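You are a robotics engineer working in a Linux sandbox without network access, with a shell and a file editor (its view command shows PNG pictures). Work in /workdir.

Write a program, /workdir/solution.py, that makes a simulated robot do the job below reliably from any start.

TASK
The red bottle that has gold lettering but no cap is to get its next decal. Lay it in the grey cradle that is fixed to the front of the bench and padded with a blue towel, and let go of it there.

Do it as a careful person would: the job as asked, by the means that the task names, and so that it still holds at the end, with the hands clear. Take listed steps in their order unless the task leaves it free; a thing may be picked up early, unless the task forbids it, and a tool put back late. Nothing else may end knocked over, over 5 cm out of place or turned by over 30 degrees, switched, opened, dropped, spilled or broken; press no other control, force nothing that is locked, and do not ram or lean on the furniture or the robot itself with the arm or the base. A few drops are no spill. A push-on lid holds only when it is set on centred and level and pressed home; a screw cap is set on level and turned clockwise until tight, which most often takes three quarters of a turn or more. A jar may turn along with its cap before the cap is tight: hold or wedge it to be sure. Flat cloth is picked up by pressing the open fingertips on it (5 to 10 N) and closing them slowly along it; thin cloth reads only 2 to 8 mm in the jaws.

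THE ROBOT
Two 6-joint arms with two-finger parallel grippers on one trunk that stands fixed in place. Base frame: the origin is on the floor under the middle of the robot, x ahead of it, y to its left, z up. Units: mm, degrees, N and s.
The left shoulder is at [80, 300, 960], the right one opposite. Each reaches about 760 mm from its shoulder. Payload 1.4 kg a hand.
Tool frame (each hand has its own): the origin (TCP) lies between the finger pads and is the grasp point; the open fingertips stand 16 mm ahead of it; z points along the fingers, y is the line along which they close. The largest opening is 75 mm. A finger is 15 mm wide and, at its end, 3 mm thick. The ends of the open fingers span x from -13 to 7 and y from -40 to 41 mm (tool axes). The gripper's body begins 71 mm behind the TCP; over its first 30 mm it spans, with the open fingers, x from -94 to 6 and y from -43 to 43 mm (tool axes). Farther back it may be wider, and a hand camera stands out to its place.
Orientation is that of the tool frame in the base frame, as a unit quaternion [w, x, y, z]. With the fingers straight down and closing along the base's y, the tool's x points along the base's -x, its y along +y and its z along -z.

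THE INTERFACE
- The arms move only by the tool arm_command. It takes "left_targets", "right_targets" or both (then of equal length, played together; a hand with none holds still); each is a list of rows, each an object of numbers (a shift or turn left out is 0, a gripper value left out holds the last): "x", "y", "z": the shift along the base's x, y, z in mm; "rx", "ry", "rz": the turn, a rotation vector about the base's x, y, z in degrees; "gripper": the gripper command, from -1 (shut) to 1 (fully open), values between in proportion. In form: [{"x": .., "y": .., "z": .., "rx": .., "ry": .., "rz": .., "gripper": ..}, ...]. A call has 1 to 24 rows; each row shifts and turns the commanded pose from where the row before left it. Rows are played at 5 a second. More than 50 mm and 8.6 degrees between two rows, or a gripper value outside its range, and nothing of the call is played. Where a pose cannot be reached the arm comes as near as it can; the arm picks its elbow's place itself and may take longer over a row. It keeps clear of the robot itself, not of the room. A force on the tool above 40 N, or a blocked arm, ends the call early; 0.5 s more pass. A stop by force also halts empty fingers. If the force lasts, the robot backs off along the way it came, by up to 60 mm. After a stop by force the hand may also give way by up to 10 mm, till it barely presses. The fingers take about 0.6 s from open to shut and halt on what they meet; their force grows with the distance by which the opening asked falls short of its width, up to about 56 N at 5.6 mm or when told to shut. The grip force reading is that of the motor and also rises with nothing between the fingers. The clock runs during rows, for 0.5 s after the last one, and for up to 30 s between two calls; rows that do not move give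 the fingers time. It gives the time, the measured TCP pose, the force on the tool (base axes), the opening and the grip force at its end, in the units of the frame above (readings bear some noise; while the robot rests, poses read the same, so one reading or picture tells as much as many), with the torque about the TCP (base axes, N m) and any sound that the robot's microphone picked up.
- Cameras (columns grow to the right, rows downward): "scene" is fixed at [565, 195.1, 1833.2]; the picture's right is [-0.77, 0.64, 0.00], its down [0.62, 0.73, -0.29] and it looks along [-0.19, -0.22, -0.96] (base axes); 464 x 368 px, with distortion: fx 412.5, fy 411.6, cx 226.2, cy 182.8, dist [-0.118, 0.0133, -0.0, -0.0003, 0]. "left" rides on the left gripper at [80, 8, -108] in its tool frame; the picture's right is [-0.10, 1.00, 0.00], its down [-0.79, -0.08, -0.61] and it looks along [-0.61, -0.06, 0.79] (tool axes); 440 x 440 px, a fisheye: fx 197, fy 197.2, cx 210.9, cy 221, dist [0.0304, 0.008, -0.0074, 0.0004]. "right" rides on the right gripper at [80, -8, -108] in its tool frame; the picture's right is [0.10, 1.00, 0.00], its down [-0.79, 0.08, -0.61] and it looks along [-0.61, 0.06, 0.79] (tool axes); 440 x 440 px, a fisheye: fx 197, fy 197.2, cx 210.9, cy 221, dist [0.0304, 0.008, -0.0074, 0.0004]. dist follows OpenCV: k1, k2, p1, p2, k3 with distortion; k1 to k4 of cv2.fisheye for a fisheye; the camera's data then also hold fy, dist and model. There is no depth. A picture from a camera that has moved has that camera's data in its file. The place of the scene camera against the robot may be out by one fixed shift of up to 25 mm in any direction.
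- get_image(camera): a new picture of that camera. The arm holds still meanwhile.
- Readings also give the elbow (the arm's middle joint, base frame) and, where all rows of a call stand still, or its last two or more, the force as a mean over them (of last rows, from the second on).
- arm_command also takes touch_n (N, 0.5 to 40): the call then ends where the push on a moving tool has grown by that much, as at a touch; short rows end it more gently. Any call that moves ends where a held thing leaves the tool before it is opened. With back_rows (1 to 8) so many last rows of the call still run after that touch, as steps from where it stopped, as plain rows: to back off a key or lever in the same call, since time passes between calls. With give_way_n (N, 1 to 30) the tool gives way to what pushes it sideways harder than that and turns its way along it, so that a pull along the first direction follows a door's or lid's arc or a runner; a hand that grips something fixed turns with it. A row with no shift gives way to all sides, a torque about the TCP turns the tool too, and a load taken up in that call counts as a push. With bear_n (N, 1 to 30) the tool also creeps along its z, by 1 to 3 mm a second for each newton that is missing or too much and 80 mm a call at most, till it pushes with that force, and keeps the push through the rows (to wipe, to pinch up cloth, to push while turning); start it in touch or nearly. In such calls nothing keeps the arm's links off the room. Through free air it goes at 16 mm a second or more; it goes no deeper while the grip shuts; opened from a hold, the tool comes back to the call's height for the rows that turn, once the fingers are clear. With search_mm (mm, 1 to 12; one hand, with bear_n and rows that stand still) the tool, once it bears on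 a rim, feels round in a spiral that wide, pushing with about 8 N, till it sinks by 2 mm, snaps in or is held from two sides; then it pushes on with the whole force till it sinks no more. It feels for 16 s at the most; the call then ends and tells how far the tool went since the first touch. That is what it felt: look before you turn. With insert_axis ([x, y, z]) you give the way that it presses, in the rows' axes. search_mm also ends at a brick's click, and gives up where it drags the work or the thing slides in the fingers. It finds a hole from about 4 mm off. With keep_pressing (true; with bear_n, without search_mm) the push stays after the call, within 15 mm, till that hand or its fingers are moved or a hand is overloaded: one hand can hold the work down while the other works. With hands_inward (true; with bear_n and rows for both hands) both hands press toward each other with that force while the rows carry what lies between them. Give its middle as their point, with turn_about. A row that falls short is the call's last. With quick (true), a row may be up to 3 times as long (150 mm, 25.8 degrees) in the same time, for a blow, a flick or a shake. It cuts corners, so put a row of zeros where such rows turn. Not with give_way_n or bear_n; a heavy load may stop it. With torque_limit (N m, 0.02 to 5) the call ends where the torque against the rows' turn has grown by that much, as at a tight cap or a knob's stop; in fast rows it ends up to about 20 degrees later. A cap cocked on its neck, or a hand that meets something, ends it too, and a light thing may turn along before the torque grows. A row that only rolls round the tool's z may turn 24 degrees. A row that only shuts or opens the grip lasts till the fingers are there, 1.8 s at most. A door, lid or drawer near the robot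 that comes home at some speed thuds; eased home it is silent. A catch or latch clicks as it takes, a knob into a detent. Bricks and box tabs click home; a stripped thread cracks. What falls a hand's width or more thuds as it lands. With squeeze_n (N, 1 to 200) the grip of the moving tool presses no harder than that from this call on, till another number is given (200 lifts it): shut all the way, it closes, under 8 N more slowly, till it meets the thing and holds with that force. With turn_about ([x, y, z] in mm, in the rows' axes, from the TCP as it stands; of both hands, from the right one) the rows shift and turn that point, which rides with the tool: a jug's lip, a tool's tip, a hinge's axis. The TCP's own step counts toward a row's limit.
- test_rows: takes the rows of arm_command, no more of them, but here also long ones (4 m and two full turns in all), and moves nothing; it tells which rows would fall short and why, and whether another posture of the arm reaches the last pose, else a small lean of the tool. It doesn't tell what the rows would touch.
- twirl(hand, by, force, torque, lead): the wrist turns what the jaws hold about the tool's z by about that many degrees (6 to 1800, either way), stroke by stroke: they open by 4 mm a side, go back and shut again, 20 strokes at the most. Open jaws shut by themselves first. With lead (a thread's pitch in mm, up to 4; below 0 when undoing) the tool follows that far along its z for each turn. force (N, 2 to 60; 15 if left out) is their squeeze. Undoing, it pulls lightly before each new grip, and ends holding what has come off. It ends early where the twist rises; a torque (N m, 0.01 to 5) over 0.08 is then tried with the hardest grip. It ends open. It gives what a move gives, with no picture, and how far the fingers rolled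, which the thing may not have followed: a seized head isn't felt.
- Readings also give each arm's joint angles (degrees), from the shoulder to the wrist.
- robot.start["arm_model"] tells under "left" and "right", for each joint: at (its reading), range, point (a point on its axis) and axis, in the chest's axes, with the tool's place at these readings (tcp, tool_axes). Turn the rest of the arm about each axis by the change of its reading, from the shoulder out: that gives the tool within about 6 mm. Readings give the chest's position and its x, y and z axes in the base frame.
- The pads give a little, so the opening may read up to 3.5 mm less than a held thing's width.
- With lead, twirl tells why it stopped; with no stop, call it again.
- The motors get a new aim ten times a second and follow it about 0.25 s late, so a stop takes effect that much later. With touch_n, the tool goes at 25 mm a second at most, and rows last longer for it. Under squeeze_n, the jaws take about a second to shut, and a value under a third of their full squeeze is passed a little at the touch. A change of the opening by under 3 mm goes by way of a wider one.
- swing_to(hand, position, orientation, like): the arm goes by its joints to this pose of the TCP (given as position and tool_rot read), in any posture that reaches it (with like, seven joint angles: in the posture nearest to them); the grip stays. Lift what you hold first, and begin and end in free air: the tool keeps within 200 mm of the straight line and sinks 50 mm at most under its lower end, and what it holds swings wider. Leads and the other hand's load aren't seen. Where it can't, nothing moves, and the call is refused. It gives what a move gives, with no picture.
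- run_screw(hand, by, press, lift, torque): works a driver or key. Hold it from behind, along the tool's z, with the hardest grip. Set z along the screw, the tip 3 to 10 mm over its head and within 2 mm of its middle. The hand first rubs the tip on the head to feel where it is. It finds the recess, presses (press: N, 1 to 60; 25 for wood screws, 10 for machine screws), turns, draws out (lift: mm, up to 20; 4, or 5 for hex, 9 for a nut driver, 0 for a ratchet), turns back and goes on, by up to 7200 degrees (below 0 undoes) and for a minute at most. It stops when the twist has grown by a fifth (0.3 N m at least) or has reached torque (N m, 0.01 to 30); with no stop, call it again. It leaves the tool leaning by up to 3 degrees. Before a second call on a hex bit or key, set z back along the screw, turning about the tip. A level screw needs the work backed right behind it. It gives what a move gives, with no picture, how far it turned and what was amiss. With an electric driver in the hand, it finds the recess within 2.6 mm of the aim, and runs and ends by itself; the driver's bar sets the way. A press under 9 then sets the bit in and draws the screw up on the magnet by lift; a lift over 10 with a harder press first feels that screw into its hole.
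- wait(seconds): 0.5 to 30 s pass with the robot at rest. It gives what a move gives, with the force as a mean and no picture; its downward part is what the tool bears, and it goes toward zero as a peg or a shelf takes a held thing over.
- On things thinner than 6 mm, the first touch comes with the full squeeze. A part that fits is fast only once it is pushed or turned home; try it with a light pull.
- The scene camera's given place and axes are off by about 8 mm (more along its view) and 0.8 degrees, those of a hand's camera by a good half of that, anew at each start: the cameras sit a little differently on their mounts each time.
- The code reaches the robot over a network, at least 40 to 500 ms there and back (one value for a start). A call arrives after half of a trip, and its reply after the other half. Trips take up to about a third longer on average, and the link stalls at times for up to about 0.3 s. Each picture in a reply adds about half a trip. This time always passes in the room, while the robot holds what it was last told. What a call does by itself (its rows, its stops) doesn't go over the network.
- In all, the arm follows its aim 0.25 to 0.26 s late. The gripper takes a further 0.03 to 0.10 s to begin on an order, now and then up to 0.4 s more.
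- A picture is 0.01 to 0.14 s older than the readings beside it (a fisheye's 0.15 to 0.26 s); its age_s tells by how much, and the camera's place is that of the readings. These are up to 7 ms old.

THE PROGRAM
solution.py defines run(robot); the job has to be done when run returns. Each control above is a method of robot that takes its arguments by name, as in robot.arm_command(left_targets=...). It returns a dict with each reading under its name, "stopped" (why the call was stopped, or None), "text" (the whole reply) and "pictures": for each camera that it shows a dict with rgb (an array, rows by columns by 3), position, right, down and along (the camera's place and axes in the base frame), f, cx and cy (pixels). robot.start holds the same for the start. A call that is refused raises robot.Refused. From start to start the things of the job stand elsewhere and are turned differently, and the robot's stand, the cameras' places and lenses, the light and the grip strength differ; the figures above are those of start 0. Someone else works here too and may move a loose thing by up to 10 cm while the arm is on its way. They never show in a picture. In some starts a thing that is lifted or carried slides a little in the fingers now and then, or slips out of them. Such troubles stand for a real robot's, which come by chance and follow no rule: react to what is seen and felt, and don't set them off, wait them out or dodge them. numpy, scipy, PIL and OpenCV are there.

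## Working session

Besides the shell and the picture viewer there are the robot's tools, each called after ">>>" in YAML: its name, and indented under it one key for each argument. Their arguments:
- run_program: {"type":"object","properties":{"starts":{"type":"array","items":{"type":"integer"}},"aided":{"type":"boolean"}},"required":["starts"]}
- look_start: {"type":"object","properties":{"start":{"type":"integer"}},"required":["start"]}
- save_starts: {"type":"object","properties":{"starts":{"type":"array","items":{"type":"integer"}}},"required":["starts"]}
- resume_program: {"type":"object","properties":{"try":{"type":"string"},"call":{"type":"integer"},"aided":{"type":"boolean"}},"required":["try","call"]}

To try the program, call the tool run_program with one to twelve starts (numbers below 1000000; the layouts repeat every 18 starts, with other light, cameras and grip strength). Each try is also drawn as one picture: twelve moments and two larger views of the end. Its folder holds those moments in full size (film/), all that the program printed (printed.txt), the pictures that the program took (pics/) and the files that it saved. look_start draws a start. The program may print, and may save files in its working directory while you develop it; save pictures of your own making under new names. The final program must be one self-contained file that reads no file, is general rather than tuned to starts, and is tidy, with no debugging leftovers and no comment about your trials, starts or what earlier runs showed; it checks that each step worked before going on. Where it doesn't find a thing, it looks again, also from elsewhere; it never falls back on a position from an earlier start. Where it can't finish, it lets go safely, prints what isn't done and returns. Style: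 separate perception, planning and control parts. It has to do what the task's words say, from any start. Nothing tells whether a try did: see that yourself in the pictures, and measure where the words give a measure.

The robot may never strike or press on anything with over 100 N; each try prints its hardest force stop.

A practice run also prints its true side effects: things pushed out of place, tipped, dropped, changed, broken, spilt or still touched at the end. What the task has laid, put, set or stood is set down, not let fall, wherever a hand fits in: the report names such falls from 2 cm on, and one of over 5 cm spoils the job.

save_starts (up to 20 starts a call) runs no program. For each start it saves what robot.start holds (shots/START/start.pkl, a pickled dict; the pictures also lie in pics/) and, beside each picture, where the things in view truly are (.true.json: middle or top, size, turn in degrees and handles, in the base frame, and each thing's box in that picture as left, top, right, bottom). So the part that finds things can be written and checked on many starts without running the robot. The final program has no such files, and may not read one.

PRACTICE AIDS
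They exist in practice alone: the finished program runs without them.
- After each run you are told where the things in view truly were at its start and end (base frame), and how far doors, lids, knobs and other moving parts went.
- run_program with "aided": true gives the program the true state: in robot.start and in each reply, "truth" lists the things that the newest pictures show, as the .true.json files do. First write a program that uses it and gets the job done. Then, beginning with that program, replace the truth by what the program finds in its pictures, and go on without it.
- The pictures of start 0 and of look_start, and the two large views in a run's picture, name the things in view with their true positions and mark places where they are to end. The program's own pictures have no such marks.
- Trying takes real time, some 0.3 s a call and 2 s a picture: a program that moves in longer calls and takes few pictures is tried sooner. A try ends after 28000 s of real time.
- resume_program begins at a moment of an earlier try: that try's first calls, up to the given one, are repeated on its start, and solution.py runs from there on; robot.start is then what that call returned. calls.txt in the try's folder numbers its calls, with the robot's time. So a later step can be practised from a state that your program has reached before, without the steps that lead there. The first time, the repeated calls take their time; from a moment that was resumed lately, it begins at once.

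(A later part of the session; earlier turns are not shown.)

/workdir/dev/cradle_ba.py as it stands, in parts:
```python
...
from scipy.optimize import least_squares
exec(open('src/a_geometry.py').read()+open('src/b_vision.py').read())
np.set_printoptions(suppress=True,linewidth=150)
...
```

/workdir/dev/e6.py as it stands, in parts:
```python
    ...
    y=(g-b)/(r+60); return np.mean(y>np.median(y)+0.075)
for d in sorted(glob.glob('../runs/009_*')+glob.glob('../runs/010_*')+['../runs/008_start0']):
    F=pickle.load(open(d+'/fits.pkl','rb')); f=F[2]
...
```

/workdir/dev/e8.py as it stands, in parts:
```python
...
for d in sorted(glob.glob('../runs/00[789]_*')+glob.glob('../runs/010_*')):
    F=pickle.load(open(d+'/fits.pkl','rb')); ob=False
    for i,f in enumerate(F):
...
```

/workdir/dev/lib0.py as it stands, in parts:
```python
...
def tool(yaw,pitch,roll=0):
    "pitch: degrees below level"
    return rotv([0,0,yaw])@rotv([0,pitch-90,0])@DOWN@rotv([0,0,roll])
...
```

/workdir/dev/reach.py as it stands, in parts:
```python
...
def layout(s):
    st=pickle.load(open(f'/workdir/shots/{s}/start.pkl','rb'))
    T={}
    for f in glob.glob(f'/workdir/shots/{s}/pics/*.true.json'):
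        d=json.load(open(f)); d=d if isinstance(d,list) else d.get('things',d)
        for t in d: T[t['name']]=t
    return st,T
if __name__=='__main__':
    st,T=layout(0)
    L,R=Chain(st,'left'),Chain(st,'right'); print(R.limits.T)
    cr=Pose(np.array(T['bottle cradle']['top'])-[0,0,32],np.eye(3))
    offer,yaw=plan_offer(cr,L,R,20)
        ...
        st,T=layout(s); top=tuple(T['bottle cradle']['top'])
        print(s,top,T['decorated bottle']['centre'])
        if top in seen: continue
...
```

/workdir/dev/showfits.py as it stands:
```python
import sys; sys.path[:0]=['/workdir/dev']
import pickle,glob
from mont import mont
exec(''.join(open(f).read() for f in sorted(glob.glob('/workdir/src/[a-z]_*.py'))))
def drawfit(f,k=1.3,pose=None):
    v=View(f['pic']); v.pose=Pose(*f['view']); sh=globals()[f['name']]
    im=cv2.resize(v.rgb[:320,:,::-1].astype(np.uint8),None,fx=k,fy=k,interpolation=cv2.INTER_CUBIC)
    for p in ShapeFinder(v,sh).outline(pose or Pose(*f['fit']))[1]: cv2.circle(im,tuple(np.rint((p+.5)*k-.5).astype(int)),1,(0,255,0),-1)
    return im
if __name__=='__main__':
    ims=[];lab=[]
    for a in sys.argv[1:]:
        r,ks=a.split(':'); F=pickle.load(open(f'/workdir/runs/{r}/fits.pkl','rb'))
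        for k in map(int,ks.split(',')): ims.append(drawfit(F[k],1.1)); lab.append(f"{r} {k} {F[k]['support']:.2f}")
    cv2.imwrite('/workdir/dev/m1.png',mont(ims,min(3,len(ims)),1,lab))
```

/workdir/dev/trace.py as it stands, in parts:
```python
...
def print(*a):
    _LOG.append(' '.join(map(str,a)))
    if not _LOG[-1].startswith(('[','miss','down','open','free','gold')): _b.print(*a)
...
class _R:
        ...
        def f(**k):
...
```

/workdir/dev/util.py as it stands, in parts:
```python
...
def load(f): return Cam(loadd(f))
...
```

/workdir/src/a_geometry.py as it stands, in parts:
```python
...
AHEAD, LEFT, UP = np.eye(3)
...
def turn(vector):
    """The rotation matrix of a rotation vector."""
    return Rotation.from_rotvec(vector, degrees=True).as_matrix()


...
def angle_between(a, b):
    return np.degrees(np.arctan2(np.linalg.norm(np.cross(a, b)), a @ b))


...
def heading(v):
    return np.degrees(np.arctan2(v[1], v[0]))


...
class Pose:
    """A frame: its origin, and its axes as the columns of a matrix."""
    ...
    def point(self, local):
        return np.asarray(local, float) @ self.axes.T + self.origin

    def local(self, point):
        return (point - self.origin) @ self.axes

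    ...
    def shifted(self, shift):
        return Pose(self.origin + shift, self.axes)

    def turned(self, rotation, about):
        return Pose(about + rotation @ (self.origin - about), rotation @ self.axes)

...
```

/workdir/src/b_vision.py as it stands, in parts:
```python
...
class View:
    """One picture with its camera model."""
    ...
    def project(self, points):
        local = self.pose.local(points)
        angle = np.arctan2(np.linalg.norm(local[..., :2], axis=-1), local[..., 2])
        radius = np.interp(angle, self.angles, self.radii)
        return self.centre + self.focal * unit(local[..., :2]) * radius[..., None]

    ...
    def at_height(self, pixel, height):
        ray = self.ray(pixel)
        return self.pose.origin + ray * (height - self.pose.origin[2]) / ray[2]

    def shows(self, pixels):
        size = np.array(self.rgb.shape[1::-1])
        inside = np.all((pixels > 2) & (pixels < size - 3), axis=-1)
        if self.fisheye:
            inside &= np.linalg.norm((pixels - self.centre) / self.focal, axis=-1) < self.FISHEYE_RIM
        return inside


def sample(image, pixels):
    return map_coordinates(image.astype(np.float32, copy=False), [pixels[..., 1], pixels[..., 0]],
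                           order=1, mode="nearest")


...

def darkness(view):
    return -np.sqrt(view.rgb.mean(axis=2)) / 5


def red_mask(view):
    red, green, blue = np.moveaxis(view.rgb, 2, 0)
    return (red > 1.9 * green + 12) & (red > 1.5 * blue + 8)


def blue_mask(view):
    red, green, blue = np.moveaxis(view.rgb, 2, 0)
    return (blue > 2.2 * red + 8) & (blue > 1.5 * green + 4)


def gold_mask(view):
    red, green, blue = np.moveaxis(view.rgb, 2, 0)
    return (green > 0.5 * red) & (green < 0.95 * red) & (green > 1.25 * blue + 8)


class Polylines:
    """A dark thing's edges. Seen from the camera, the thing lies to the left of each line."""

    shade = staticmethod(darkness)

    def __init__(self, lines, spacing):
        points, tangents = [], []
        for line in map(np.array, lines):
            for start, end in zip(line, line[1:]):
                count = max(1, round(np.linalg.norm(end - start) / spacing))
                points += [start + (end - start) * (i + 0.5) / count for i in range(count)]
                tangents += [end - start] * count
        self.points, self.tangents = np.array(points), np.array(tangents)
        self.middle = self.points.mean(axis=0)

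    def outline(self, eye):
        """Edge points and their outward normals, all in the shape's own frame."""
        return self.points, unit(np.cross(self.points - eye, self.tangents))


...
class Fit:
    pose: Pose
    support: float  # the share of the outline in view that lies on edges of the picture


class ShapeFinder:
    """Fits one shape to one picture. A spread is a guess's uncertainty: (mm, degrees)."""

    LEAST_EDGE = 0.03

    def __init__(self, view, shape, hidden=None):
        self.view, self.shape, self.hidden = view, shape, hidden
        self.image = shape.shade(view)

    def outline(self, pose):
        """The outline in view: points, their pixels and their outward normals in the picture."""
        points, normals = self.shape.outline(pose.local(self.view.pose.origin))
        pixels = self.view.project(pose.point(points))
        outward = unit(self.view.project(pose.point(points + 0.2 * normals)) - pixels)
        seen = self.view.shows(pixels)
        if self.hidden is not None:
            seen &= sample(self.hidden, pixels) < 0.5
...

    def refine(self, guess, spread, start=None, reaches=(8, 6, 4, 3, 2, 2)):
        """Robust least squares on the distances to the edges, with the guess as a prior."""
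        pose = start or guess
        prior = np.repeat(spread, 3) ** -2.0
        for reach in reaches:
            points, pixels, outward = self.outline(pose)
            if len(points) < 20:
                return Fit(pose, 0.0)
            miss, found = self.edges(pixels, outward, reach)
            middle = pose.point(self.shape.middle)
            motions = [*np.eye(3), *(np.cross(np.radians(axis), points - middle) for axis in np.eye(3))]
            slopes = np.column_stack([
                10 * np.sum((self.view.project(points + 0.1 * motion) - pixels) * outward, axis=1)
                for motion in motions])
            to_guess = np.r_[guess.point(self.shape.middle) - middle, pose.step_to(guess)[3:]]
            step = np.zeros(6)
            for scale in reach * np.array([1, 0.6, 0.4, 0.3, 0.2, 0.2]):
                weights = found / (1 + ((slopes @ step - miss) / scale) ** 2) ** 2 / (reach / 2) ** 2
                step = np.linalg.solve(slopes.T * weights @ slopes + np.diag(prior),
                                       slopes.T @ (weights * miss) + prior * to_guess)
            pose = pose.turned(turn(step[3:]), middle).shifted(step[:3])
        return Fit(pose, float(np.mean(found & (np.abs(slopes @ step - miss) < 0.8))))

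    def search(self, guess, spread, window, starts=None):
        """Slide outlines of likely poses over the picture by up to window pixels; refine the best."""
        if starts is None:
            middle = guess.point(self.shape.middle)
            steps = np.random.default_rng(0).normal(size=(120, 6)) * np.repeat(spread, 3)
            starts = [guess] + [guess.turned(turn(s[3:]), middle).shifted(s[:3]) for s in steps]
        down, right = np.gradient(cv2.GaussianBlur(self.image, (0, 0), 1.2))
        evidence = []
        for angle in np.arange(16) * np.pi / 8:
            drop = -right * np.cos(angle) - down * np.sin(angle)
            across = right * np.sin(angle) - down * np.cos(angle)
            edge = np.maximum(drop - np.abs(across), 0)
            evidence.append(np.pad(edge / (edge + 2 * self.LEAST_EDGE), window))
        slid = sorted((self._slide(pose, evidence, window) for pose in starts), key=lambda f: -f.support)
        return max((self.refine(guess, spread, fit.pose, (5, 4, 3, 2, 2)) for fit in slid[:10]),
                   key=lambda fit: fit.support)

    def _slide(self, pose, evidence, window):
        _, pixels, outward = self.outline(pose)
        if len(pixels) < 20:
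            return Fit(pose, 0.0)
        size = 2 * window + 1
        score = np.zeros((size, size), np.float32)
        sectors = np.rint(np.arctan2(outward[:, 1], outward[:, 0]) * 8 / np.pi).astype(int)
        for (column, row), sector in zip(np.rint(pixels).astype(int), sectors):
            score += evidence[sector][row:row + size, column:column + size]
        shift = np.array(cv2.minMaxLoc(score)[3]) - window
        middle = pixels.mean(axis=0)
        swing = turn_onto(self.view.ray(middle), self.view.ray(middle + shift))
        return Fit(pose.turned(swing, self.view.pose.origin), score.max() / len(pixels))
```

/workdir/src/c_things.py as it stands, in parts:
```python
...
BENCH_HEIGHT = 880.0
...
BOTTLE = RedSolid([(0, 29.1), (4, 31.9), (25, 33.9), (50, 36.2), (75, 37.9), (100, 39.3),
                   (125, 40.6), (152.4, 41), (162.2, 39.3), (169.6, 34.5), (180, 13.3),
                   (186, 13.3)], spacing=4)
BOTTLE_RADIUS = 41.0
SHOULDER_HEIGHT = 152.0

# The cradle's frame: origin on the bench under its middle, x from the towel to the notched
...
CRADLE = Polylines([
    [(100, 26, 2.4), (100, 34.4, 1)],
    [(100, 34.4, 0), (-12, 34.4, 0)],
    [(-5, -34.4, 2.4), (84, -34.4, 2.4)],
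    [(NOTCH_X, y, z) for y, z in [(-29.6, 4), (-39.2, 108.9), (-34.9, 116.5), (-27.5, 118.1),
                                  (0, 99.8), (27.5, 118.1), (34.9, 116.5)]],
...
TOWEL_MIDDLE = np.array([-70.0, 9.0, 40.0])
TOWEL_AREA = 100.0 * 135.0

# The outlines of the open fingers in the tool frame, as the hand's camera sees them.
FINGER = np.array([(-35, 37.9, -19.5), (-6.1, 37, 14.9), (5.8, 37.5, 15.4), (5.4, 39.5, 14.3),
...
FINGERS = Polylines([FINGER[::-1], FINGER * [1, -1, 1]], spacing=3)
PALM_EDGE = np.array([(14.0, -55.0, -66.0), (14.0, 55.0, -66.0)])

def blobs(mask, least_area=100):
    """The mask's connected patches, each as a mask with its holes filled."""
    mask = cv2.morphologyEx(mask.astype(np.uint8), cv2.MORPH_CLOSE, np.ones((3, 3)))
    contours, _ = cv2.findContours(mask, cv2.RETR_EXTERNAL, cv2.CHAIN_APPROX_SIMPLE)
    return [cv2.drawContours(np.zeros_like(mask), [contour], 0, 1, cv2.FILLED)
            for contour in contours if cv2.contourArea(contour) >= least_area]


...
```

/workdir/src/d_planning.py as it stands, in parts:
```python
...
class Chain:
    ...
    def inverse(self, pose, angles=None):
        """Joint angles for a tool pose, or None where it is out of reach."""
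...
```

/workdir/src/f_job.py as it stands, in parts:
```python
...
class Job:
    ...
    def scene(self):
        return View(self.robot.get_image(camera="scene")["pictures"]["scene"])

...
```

```bash
cd /workdir && cp -r src dev/src_run011 && python3 - <<'E'
p='src/b_vision.py'; s=open(p).read()
s=s.replace('''        ray = self.ray(pixel)
        return self.pose.origin + ray * (height - self.pose.origin[2]) / ray[2]
''','''        """Where the pixel's ray comes down to this height; far off if it does not."""
        ray = self.ray(pixel)
        return self.pose.origin + ray * (height - self.pose.origin[2]) / min(ray[2], -0.02)
''')
a=s.index("def gold_mask"); b=s.index("class Polylines")
s=s[:a]+s[b:]
s=s.replace('''def darkness(view):''','''def yellowness(view):
    red, green, blue = np.moveaxis(view.rgb, 2, 0)
    return (green - blue) / (red + 60)


def darkness(view):''')
s=s.replace('''    def refine(self, guess, spread, start=None, reaches=(8, 6, 4, 3, 2, 2)):
        """Robust least squares on the distances to the edges, with the guess as a prior."""
        pose = start or guess
        prior = np.repeat(spread, 3) ** -2.0
        for reach in reaches:
''','''    def refine(self, pose, guess, spread):
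        """Robust least squares on the distances to the edges, with the guess as a prior."""
        prior = np.repeat(spread, 3) ** -2.0
        for reach in (5, 4, 3, 2, 2):
''')
a=s.index("    def search(self"); b=s.index("    def _slide")
s=s[:a]+'''    def search(self, guess, spread, window):
        """The best fit round one guess."""
        middle = guess.point(self.shape.middle)
        steps = np.random.default_rng(0).normal(size=(120, 6)) * np.repeat(spread, 3)
        poses = [guess] + [guess.turned(turn(step[3:]), middle).shifted(step[:3]) for step in steps]
        return best_fit(self.refine(pose, guess, spread) for pose in self._likeliest(poses, window))

    def choose(self, guesses, spread, window):
        """The best fit among rival guesses."""
        return best_fit(self.refine(pose, pose, spread) for pose in self._likeliest(guesses, window))

    def _likeliest(self, poses, window):
        """The poses whose outlines match best when slid over the picture by up to window pixels."""
        evidence = [np.pad(layer, window) for layer in self.evidence]
        fits = sorted((self._slide(pose, evidence, window) for pose in poses), key=lambda fit: -fit.support)
        return [fit.pose for fit in fits[:10]]

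'''+s[b:]
s=s.replace('''        self.image = shape.shade(view)
''','''        self.image = shape.shade(view)
        self.evidence = []  # of an edge at each pixel, for each of 16 outward directions
        down, right = np.gradient(cv2.GaussianBlur(self.image, (0, 0), 1.2))
        for angle in np.arange(16) * np.pi / 8:
            drop = -right * np.cos(angle) - down * np.sin(angle)
            across = right * np.sin(angle) - down * np.cos(angle)
            edge = np.maximum(drop - np.abs(across), 0)
            self.evidence.append(edge / (edge + 2 * self.LEAST_EDGE))
''')
s=s.replace('''class ShapeFinder:''','''def best_fit(fits):
    return max(fits, key=lambda fit: fit.support)


class ShapeFinder:''')
s=s.replace('''    support: float  # the share of the outline in view that lies on edges of the picture
''','''    support: float  # the share of the outline in view that lies on edges of the picture

    def pose_if(self, least_support):
        return self.pose if self.support >= least_support else None
''')
open(p,'w').write(s)

p='src/c_things.py'; s=open(p).read()
s=s.replace('''BOTTLE_RADIUS = 41.0
SHOULDER_HEIGHT = 152.0
''','''SHOULDER = 152.0 * UP
LYING_TILT = 86.5     # of its axis when it lies on the bench
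LYING_HEIGHT = 38.0   # of its middle then
''')
s=s.replace("TOWEL_AREA = 100.0 * 135.0\n","TOWEL_AREA = 100.0 * 135.0\nBENCH_FRONT_X = -120.0\n")
a=s.index("def blobs(")
s=s[:a]+'''def patches(mask, least_area=100):
    """The outlines of the mask's connected patches."""
    mask = cv2.morphologyEx(mask.astype(np.uint8), cv2.MORPH_CLOSE, np.ones((3, 3)))
    contours, _ = cv2.findContours(mask, cv2.RETR_EXTERNAL, cv2.CHAIN_APPROX_SIMPLE)
    return [contour[:, 0] for contour in contours if cv2.contourArea(contour) >= least_area]


def area_and_centre(polygon):
    moments = cv2.moments(np.float32(polygon))
    return moments["m00"], np.array([moments["m10"], moments["m01"]]) / (moments["m00"] + 1e-9)


def spot_cradle(view):
    """The cradle's rough pose, from the towel on it; it points away from the bench's front."""
    height, towels = BENCH_HEIGHT + TOWEL_MIDDLE[2], []
    for patch in patches(blue_mask(view)):
        area, centre = area_and_centre([view.at_height(pixel, height)[:2] for pixel in patch])
        if 0.6 < area / TOWEL_AREA < 2:
            towels.append((abs(area - TOWEL_AREA), Pose(np.r_[centre, height] - TOWEL_MIDDLE, np.eye(3))))
    return min(towels, key=lambda towel: towel[0])[1] if towels else None


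def stands(bottle):
    return angle_between(bottle.z, UP) < 40


def standing_under(point):
    return Pose(np.r_[point[:2], BENCH_HEIGHT], np.eye(3))


def lying_at(middle, yaw):
    axes = turn(yaw * UP) @ turn(LYING_TILT * LEFT)
    return Pose(middle - axes @ BOTTLE.middle, axes)


def spot_bottles(view, cradle):
    """Rough poses of the red bottles that stand or lie on the bench."""
    finder, bottles = ShapeFinder(view, BOTTLE), []
    spread, scales = ((25, 5), (0.8, 0.9, 1, 1.1)) if view.fisheye else ((10, 4), (1,))
    for patch in patches(red_mask(view), least_area=400):
        pixel = area_and_centre(patch)[1]
        middle = view.at_height(pixel, BENCH_HEIGHT + LYING_HEIGHT)
        if cradle.local(middle)[0] < BENCH_FRONT_X:
            continue
        guesses = [standing_under(view.at_height(pixel, BENCH_HEIGHT + BOTTLE.middle[2]))]
        guesses += [lying_at(middle, yaw) for yaw in range(0, 360, 10)]
        guesses = [guess.shifted((scale - 1) * (guess.point(BOTTLE.middle) - view.pose.origin))
                   for guess in guesses for scale in scales]
        bottle = finder.choose(guesses, spread, window=25).pose_if(0.55)
        if bottle is not None:
            bottles.append(standing_under(bottle.point(SHOULDER)) if stands(bottle) else bottle)
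    return bottles


def palm_mask(view, tool):
    """The part of a hand's picture that the gripper's body covers."""
    edge = view.project(tool.point(PALM_EDGE))
    corners = np.vstack([edge, edge[::-1] + [0, len(view.rgb)]])
    return cv2.fillConvexPoly(np.zeros(view.rgb.shape[:2], np.uint8), corners.astype(np.int32), 1)


def measure_camera_mount(view, tool):
    """The camera's true pose in the tool frame, from where it sees the open fingers."""
    fit = ShapeFinder(view, FINGERS).search(tool, (3, 0.3), window=12)
    return Fit(fit.pose.inverse() @ view.pose, fit.support)


def measure_cradle(view, guess):
    behind_bottle = cv2.dilate(red_mask(view).astype(np.uint8), np.ones((5, 5)))
    return ShapeFinder(view, CRADLE, behind_bottle).search(guess, (22, 4), window=55)


def measure_bottle(view, tool, guess, spread):
    return ShapeFinder(view, BOTTLE, palm_mask(view, tool)).search(guess, spread, window=8 + int(2.5 * spread[0]))


def measure_swivel(view, tool, held):
    """By how many degrees the held bottle has turned about the line between the jaws."""
    bottle = tool @ held
    guesses = [bottle.turned(turn(angle * tool.axes[:, 1]), tool.origin) for angle in range(-180, 180, 6)]
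    fit = ShapeFinder(view, BOTTLE, palm_mask(view, tool)).choose(guesses, (5, 3), window=15)
    return angle_between(fit.pose.z, bottle.z)


def facing_side(view, bottle, heights):
    """Pixels on the side of the bottle that faces the camera, at these heights."""
    around = np.radians(heading(bottle.local(view.pose.origin)) + np.arange(-60, 61, 4))
    outward = np.outer(np.cos(around), AHEAD) + np.outer(np.sin(around), LEFT)
    points = [height * UP + np.interp(height, *BOTTLE.profile.T) * outward for height in heights]
    pixels = view.project(bottle.point(np.vstack(points)))
    return pixels[view.shows(pixels)]


def gold_share(view, bottle):
    """How much of the bottle's body, as far as it shows, is yellower than its crimson coat."""
    tints = sample(yellowness(view), facing_side(view, bottle, range(10, 150, 2)))
    return np.mean(tints > np.median(tints) + 0.1) if len(tints) else 0.0


def cap_share(view, bottle):
    """How much of the bottle's mouth shows the colour of a cap instead of grey glass."""
    coloured = np.ptp(view.rgb, axis=2) > 0.4 * view.rgb.max(axis=2) + 10
    pixels = facing_side(view, bottle, range(192, 203, 2))
    return sample(coloured, pixels).sum() / max(len(pixels), 1)


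def is_wanted(view, bottle):
    return gold_share(view, bottle) > 0.025 and cap_share(view, bottle) < 0.6


def shows_red_at(view, point):
    pixels = view.project(point + np.mgrid[-30:31:10, -30:31:10, :1].reshape(3, -1).T)
    return sample(red_mask(view), pixels).mean() > 0.25


'''
open(p,'w').write(s)
E
cd dev && ls ../runs/011_start100/pics | head -8 && cat > e10.py <<'E'
from reach import *
import time
from PIL import Image
def loadpic(png):
    d=json.load(open(png[:-4]+'.json')); d['rgb']=np.array(Image.open(png).convert('RGB')); return d
if __name__=='__main__':
  import showfits
  _c=ShapeFinder.choose; S=[]
  def c(self,*a,**k): f=_c(self,*a,**k); S.append(round(f.support,2)); return f
  ShapeFinder.choose=c
  for d in sorted(glob.glob('../runs/009_*')+glob.glob('../runs/01[01]_*')):
    s=int(d.split('start')[1]); T=layout(s%18)[1]
    v=View(loadpic(sorted(glob.glob(d+'/pics/*scene.png'))[-1 if s not in (7,17) else -2])); S.clear(); t=time.time()
    cr=spot_cradle(v); B=spot_bottles(v,cr); tb=np.array(T['decorated bottle']['centre'])
    F=pickle.load(open(d+'/fits.pkl','rb')); f=F[2]; h=View(f['pic']); h.pose=Pose(*f['view']); H=spot_bottles(h,cr); b=Pose(*f['fit'])
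    print(s,(cr.origin-T['bottle cradle']['top'])[:2].round(),[((b.origin-tb)[:2].round(),int(stands(b))) for b in B+H].__repr__().replace('array',''),S,f"g {gold_share(h,b):.3f} c {cap_share(h,b):.2f} {time.time()-t:.1f}s")
E
python3 e10.py
```

```text
000_left.json
000_left.png
000_right.json
000_right.png
000_scene.json
000_scene.png
003_left.json
003_left.png
1 [28.  3.] [(([25.,  1.]), 1), (([ 212., -897.]), 1), (([ 501., -958.]), 0), (([ 5., -2.]), 1)] [0.94, 0.97, 0.67, 0.98] g 0.098 c 0.00 0.9s
10 [  0. -12.] [(([  2., -11.]), 1), (([ 390., -830.]), 1), (([8., 3.]), 1)] [0.94, 0.6, 0.97] g 0.092 c 0.00 0.7s
13 [ 2. -8.] [(([ 2., -7.]), 1), (([ 308., -826.]), 1), (([11., -2.]), 1)] [0.94, 0.68, 0.87] g 0.111 c 0.00 0.7s
2 [16. 17.] [(([19., 12.]), 1), (([ 100., -718.]), 1), (([ 298., -707.]), 1), (([ 8., -0.]), 1)] [0.92, 0.76, 0.64, 0.91] g 0.209 c 0.00 0.8s
4 [-2. 25.] [(([-1., 23.]), 1), (([ 152., -767.]), 1), (([ 206., -901.]), 1), (([ 520., -998.]), 0), (([13., -4.]), 1)] [0.95, 0.84, 0.97, 0.67, 0.87] g 0.125 c 0.00 1.1s
9 [3. 6.] [(([1., 7.]), 1), (([ 193., -742.]), 1), (([  92., -743.]), 1), (([ 269., -710.]), 0), (([-2.,  1.]), 1)] [0.85, 0.78, 0.8, 0.65, 0.98] g 0.078 c 0.00 0.9s
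11 [-6. -3.] [(([-5.,  4.]), 1), (([ 6., -8.]), 1)] [0.96, 0.53, 1.0] g 0.190 c 0.00 0.8s
12 [-12.  23.] [(([-11.,  22.]), 1), (([ 236., -743.]), 1), (([  347., -1019.]), 0), (([ 6., -2.]), 1)] [0.95, 0.88, 0.74, 0.94] g 0.071 c 0.00 0.8s
14 [-14.   8.] [(([-10.,   7.]), 1), (([ 196., -758.]), 1), (([ 197., -761.]), 1), (([ 199., -789.]), 1), (([ 6., -4.]), 1)] [0.94, 0.93, 0.93, 0.74, 1.0] g 0.101 c 0.00 1.0s
15 [1. 5.] [(([1., 4.]), 1), (([ 288., -788.]), 1), (([ 287., -783.]), 1), (([ 391., -900.]), 1), (([8., 2.]), 1)] [0.94, 0.85, 0.86, 0.57, 0.98] g 0.179 c 0.00 1.0s
16 [-14.   5.] [(([-15.,   7.]), 1), (([ 163., -788.]), 1), (([ 162., -785.]), 1), (([  583., -1237.]), 0), (([4., 1.]), 1)] [0.94, 0.88, 0.88, 0.71, 1.0] g 0.062 c 0.00 0.9s
17 [ 34. -10.] [(([33., -9.]), 1), (([ 321., -753.]), 1), (([  416., -1055.]), 0), (([ 6., -1.]), 1)] [0.92, 0.86, 0.75, 0.97] g 0.086 c 0.00 0.8s
3 [ 30. -22.] [(([ 32., -22.]), 1), (([ 1182., -1650.]), 0), (([ 5., -4.]), 1)] [0.95, 0.57, 0.96] g 0.081 c 0.00 0.7s
5 [-11.  20.] [(([-5., 13.]), 1), (([ 208., -783.]), 1), (([ 110., -796.]), 1), (([ 512., -984.]), 0), (([7., 3.]), 1)] [0.94, 0.76, 0.88, 0.66, 0.98] g 0.109 c 0.00 0.9s
6 [-4. 15.] [(([-2., 13.]), 1), (([ 273., -742.]), 1), (([ 171., -743.]), 1), (([ 223., -846.]), 1), (([ 8., -2.]), 1)] [0.94, 0.74, 0.82, 0.73, 0.99] g 0.186 c 0.00 0.9s
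7 [15. 26.] [(([15., 22.]), 1), (([ 147., -747.]), 1), (([ 146., -744.]), 1), (([ 325., -722.]), 0), (([13.,  9.]), 1)] [0.95, 0.9, 0.9, 0.73, 0.8] g 0.158 c 0.00 0.9s
8 [ 5. 10.] [(([10.,  9.]), 1), (([ 206., -805.]), 1), (([ 312., -813.]), 1), (([  305., -1043.]), 0), (([ 3., -2.]), 1)] [0.88, 0.95, 0.78, 0.74, 0.96] g 0.116 c 0.00 0.9s
100 [ -4. -18.] [(([ -3., -21.]), 1), (([ 385., -816.]), 1), (([7., 4.]), 1)] [0.94, 0.61, 0.98] g 0.094 c 0.00 0.7s
101 [-2. 19.] [(([-1., 16.]), 1), (([  699., -1717.]), 0), (([ 9., -7.]), 1)] [0.94, 0.63, 0.93] g 0.150 c 0.00 0.7s
102 [ 8. -7.] [(([ 8., -9.]), 1), (([ 225., -807.]), 0), (([ 9., -2.]), 1)] [0.94, 0.76, 0.9] g 0.035 c 0.00 0.7s
103 [16. 11.] [(([14., 15.]), 1), (([ 384., -743.]), 1), (([ 279., -740.]), 1), (([  398., -1023.]), 0), (([ 7., -0.]), 1)] [0.92, 0.7, 0.92, 0.69, 0.94] g 0.085 c 0.00 0.9s
104 [-18. -20.] [(([-17., -15.]), 1), (([ 193., -772.]), 1), (([ 208., -775.]), 1), (([ 6., -4.]), 1)] [0.94, 0.9, 0.73, 1.0] g 0.082 c 0.00 0.8s
105 [  3. -17.] [(([  3., -15.]), 1), (([ 286., -809.]), 1), (([ 354., -854.]), 1), (([4., 0.]), 1)] [0.94, 0.88, 0.58, 1.0] g 0.192 c 0.00 0.8s
106 [-8. -5.] [(([-7., -0.]), 1), (([ 270., -800.]), 1), (([ 169., -801.]), 1), (([ 544., -928.]), 0), (([2., 1.]), 1)] [0.95, 0.82, 0.95, 0.65, 0.99] g 0.060 c 0.00 0.9s
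107 [  4. -10.] [(([ 4., -9.]), 1), (([ 663., -982.]), 0), (([ 3., -3.]), 1)] [0.92, 0.75, 0.92] g 0.059 c 0.00 0.7s
```

```bash
cd /workdir && ls . src dev runs && wc -l src/* && cat src/a_*.py src/b_vision.py
```

```text
.:
dev
pics
runs
shots
solution.py
src
start0

dev:
build.sh
cr.pkl
cr_ref.pkl
cradle_ba.py
cradle_ba2.py
e1.py
e10.py
e2.py
e3.py
e4.py
e5.py
e6.py
e7.py
e8.py
e9.py
finger_ba.py
lib0.py
lib1.py
m1.png
m2.png
m3.png
mont.py
obs.py
prof.py
reach.py
showfits.py
src_run011
summ.py
trace.py
util.py
zoomfit.py

runs:
002_start0
003_start0
004_start0
005_start10
005_start13
005_start3
005_start4
005_start7
005_start9
006_start0
007_start0
008_start0
009_start1
009_start10
009_start13
009_start2
009_start4
009_start9
010_start11
010_start12
010_start14
010_start15
010_start16
010_start17
010_start3
010_start5
010_start6
010_start7
010_start8
011_start100
011_start101
011_start102
011_start103
011_start104
011_start105
011_start106
011_start107

src:
a_geometry.py
b_vision.py
c_things.py
d_planning.py
e_arm.py
f_job.py
   83 src/a_geometry.py
  236 src/b_vision.py
  151 src/c_things.py
  141 src/d_planning.py
  103 src/e_arm.py
  147 src/f_job.py
  861 total
"""Lay the lettered red bottle in the cradle: foot on the towel, neck in the notch.

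Only the bottle's neck and foot fit between the jaws. The left hand lifts it by the neck and
offers the foot to the right hand, which lays it down while the left camera watches from the
side. The arms' readings are coarse, so each fine move rests on two things seen in one picture.
Units: mm, degrees, N.
"""
from dataclasses import dataclass

import cv2
import numpy as np
from scipy.ndimage import gaussian_filter1d, map_coordinates
from scipy.spatial.transform import Rotation

# ------------------------------------------------------------------------------------------
# Geometry
# ------------------------------------------------------------------------------------------

AHEAD, LEFT, UP = np.eye(3)


def unit(v):
    return v / (np.linalg.norm(v, axis=-1, keepdims=True) + 1e-12)


def turn(vector):
    """The rotation matrix of a rotation vector."""
    return Rotation.from_rotvec(vector, degrees=True).as_matrix()


def turn_vector(matrix):
    return Rotation.from_matrix(matrix).as_rotvec(degrees=True)


def angle_between(a, b):
    return np.degrees(np.arctan2(np.linalg.norm(np.cross(a, b)), a @ b))


def turn_onto(a, b):
    """The least rotation that takes direction a to direction b."""
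    return turn(unit(np.cross(a, b)) * angle_between(a, b))


def heading(v):
    return np.degrees(np.arctan2(v[1], v[0]))


@dataclass
class Pose:
    """A frame: its origin, and its axes as the columns of a matrix."""
    origin: np.ndarray
    axes: np.ndarray

    @property
    def z(self):
        return self.axes[:, 2]

    def __matmul__(self, other):
        return Pose(self.point(other.origin), self.axes @ other.axes)

    def point(self, local):
        return np.asarray(local, float) @ self.axes.T + self.origin

    def local(self, point):
        return (point - self.origin) @ self.axes

    def inverse(self):
        return Pose(-self.origin @ self.axes, self.axes.T)

    def shifted(self, shift):
        return Pose(self.origin + shift, self.axes)

    def turned(self, rotation, about):
        return Pose(about + rotation @ (self.origin - about), rotation @ self.axes)

    def plus(self, step):
        """The pose after a step: a shift and a rotation vector, both in base axes."""
        return Pose(self.origin + step[:3], turn(step[3:]) @ self.axes)

    def step_to(self, other):
        return np.r_[other.origin - self.origin, turn_vector(other.axes @ self.axes.T)]


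# ------------------------------------------------------------------------------------------
# Perception: cameras, and the fitting of known shapes to edges
# ------------------------------------------------------------------------------------------

class View:
    """One picture with its camera model."""

    FISHEYE_RIM = 1.08  # usable radius of a fisheye picture, in focal lengths

    def __init__(self, picture):
        self.rgb = np.asarray(picture["rgb"], np.float32)
        axes = np.array([picture["right"], picture["down"], picture["along"]], float).T
        self.pose = Pose(np.array(picture["position"], float), turn(turn_vector(axes)))
        self.focal = np.array([picture["f"], picture.get("fy", picture["f"])])
        self.centre = np.array([picture["cx"], picture["cy"]])
        self.fisheye = picture.get("model") == "fisheye"
        k = picture.get("dist", np.zeros(5))
        if self.fisheye:
            self.angles = t = np.linspace(0, 1.6, 800)
            self.radii = t * (1 + k[0] * t**2 + k[1] * t**4 + k[2] * t**6 + k[3] * t**8)
        else:
            self.angles = np.linspace(0, 0.85, 800)
            t = np.tan(self.angles)
            self.radii = t * (1 + k[0] * t**2 + k[1] * t**4 + k[4] * t**6)

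    def project(self, points):
        local = self.pose.local(points)
        angle = np.arctan2(np.linalg.norm(local[..., :2], axis=-1), local[..., 2])
        radius = np.interp(angle, self.angles, self.radii)
        return self.centre + self.focal * unit(local[..., :2]) * radius[..., None]

    def ray(self, pixel):
        flat = (np.asarray(pixel) - self.centre) / self.focal
        angle = np.interp(np.linalg.norm(flat), self.radii, self.angles)
        return self.pose.axes @ np.r_[unit(flat) * np.sin(angle), np.cos(angle)]

    def at_height(self, pixel, height):
        """Where the pixel's ray comes down to this height; far off if it does not."""
        ray = self.ray(pixel)
        return self.pose.origin + ray * (height - self.pose.origin[2]) / min(ray[2], -0.02)

    def shows(self, pixels):
        size = np.array(self.rgb.shape[1::-1])
        inside = np.all((pixels > 2) & (pixels < size - 3), axis=-1)
        if self.fisheye:
            inside &= np.linalg.norm((pixels - self.centre) / self.focal, axis=-1) < self.FISHEYE_RIM
        return inside


def sample(image, pixels):
    return map_coordinates(image.astype(np.float32, copy=False), [pixels[..., 1], pixels[..., 0]],
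                           order=1, mode="nearest")


def redness(view):
    """Saturates early, so that shade and gloss on a red thing make no edges."""
    red, green, blue = np.moveaxis(view.rgb, 2, 0)
    return np.tanh(np.maximum(red - (green + blue) / 2, 0) / 40) / 2


def yellowness(view):
    red, green, blue = np.moveaxis(view.rgb, 2, 0)
    return (green - blue) / (red + 60)


def darkness(view):
    return -np.sqrt(view.rgb.mean(axis=2)) / 5


def red_mask(view):
    red, green, blue = np.moveaxis(view.rgb, 2, 0)
    return (red > 1.9 * green + 12) & (red > 1.5 * blue + 8)


def blue_mask(view):
    red, green, blue = np.moveaxis(view.rgb, 2, 0)
    return (blue > 2.2 * red + 8) & (blue > 1.5 * green + 4)


class Polylines:
    """A dark thing's edges. Seen from the camera, the thing lies to the left of each line."""

    shade = staticmethod(darkness)

    def __init__(self, lines, spacing):
        points, tangents = [], []
        for line in map(np.array, lines):
            for start, end in zip(line, line[1:]):
                count = max(1, round(np.linalg.norm(end - start) / spacing))
                points += [start + (end - start) * (i + 0.5) / count for i in range(count)]
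                tangents += [end - start] * count
        self.points, self.tangents = np.array(points), np.array(tangents)
        self.middle = self.points.mean(axis=0)

    def outline(self, eye):
        """Edge points and their outward normals, all in the shape's own frame."""
        return self.points, unit(np.cross(self.points - eye, self.tangents))


class RedSolid:
    """A red solid of revolution about z, given by rows of height and radius."""

    shade = staticmethod(redness)

    def __init__(self, profile, spacing):
        self.profile = np.array(profile, float)
        self.middle = UP * self.profile[-1, 0] / 2
        pieces = np.diff(self.profile, axis=0)
        self.slopes = np.r_[-np.pi / 2, np.arctan2(-pieces[:, 1], pieces[:, 0])]
        flank = []
        for start, piece, slope in zip(self.profile, pieces, self.slopes[1:]):
            count = max(1, round(np.linalg.norm(piece) / spacing))
            flank += [np.r_[start + piece * (i + 0.5) / count, slope] for i in range(count)]
        self.flank = np.array(flank)

    def outline(self, eye):
        """Silhouette points and their outward normals, all in the shape's own frame."""
        distance = np.hypot(eye[0], eye[1]) + 1e-6
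        height, radius, slope = self.flank.T
        cosine = (radius + np.tan(slope) * (height - eye[2])) / distance
        rows = [np.c_[self.flank, np.arccos(np.clip(cosine, -1, 1))][np.abs(cosine) < 1]]
        around = np.radians(np.arange(4, 180, 8))
        for (height, radius), below, above in zip(self.profile, self.slopes, self.slopes[1:]):
            slope = np.arctan((distance * np.cos(around) - radius) / (height - eye[2] + 1e-6))
            rim = np.c_[np.tile([height, radius], (len(around), 1)), slope, around]
            rows.append(rim[(slope > below) & (slope < above)])
        rows = np.vstack(rows)
        height, radius, slope, around = np.vstack([rows, rows * [1, 1, 1, -1]]).T[..., None]
        around = around + np.arctan2(eye[1], eye[0])
        outward = np.cos(around) * AHEAD + np.sin(around) * LEFT
        return height * UP + radius * outward, np.cos(slope) * outward + np.sin(slope) * UP


@dataclass
class Fit:
    pose: Pose
    support: float  # the share of the outline in view that lies on edges of the picture

    def pose_if(self, least_support):
        return self.pose if self.support >= least_support else None


def best_fit(fits):
    return max(fits, key=lambda fit: fit.support)


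class ShapeFinder:
    """Fits one shape to one picture. A spread is a guess's uncertainty: (mm, degrees)."""

    LEAST_EDGE = 0.03

    def __init__(self, view, shape, hidden=None):
        self.view, self.shape, self.hidden = view, shape, hidden
        self.image = shape.shade(view)
        self.evidence = []  # of an edge at each pixel, for each of 16 outward directions
        down, right = np.gradient(cv2.GaussianBlur(self.image, (0, 0), 1.2))
        for angle in np.arange(16) * np.pi / 8:
            drop = -right * np.cos(angle) - down * np.sin(angle)
            across = right * np.sin(angle) - down * np.cos(angle)
            edge = np.maximum(drop - np.abs(across), 0)
            self.evidence.append(edge / (edge + 2 * self.LEAST_EDGE))

    def outline(self, pose):
        """The outline in view: points, their pixels and their outward normals in the picture."""
        points, normals = self.shape.outline(pose.local(self.view.pose.origin))
        pixels = self.view.project(pose.point(points))
        outward = unit(self.view.project(pose.point(points + 0.2 * normals)) - pixels)
        seen = self.view.shows(pixels)
        if self.hidden is not None:
            seen &= sample(self.hidden, pixels) < 0.5
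        return pose.point(points)[seen], pixels[seen], outward[seen]

    def edges(self, pixels, outward, reach):
        """How far along each normal the strongest edge lies, and whether there is one."""
        along = np.arange(-reach - 2, reach + 2.1, 0.5)
        values = sample(self.image, pixels[:, None] + along[:, None] * outward[:, None])
        drop = -2 * gaussian_filter1d(values, 1.5, axis=1, order=1)
        rows, best = np.arange(len(drop)), np.argmax(drop[:, 3:-3], axis=1) + 3
        before, peak, after = (drop[rows, best + i] for i in (-1, 0, 1))
        fine = np.clip(0.25 * (before - after) / (before - 2 * peak + after - 1e-9), -0.5, 0.5)
        return along[best] + fine, peak > self.LEAST_EDGE

    def refine(self, pose, guess, spread):
        """Robust least squares on the distances to the edges, with the guess as a prior."""
        prior = np.repeat(spread, 3) ** -2.0
        for reach in (5, 4, 3, 2, 2):
            points, pixels, outward = self.outline(pose)
            if len(points) < 20:
                return Fit(pose, 0.0)
            miss, found = self.edges(pixels, outward, reach)
            middle = pose.point(self.shape.middle)
            motions = [*np.eye(3), *(np.cross(np.radians(axis), points - middle) for axis in np.eye(3))]
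            slopes = np.column_stack([
                10 * np.sum((self.view.project(points + 0.1 * motion) - pixels) * outward, axis=1)
                for motion in motions])
            to_guess = np.r_[guess.point(self.shape.middle) - middle, pose.step_to(guess)[3:]]
            step = np.zeros(6)
            for scale in reach * np.array([1, 0.6, 0.4, 0.3, 0.2, 0.2]):
                weights = found / (1 + ((slopes @ step - miss) / scale) ** 2) ** 2 / (reach / 2) ** 2
                step = np.linalg.solve(slopes.T * weights @ slopes + np.diag(prior),
                                       slopes.T @ (weights * miss) + prior * to_guess)
            pose = pose.turned(turn(step[3:]), middle).shifted(step[:3])
        return Fit(pose, float(np.mean(found & (np.abs(slopes @ step - miss) < 0.8))))

    def search(self, guess, spread, window):
        """The best fit round one guess."""
        middle = guess.point(self.shape.middle)
        steps = np.random.default_rng(0).normal(size=(120, 6)) * np.repeat(spread, 3)
        poses = [guess] + [guess.turned(turn(step[3:]), middle).shifted(step[:3]) for step in steps]
        return best_fit(self.refine(pose, guess, spread) for pose in self._likeliest(poses, window))

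    def choose(self, guesses, spread, window):
        """The best fit among rival guesses."""
        return best_fit(self.refine(pose, pose, spread) for pose in self._likeliest(guesses, window))

    def _likeliest(self, poses, window):
        """The poses whose outlines match best when slid over the picture by up to window pixels."""
        evidence = [np.pad(layer, window) for layer in self.evidence]
        fits = sorted((self._slide(pose, evidence, window) for pose in poses), key=lambda fit: -fit.support)
        return [fit.pose for fit in fits[:10]]

    def _slide(self, pose, evidence, window):
        _, pixels, outward = self.outline(pose)
        if len(pixels) < 20:
            return Fit(pose, 0.0)
        size = 2 * window + 1
        score = np.zeros((size, size), np.float32)
        sectors = np.rint(np.arctan2(outward[:, 1], outward[:, 0]) * 8 / np.pi).astype(int)
        for (column, row), sector in zip(np.rint(pixels).astype(int), sectors):
            score += evidence[sector][row:row + size, column:column + size]
        shift = np.array(cv2.minMaxLoc(score)[3]) - window
        middle = pixels.mean(axis=0)
        swing = turn_onto(self.view.ray(middle), self.view.ray(middle + shift))
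        return Fit(pose.turned(swing, self.view.pose.origin), score.max() / len(pixels))
```

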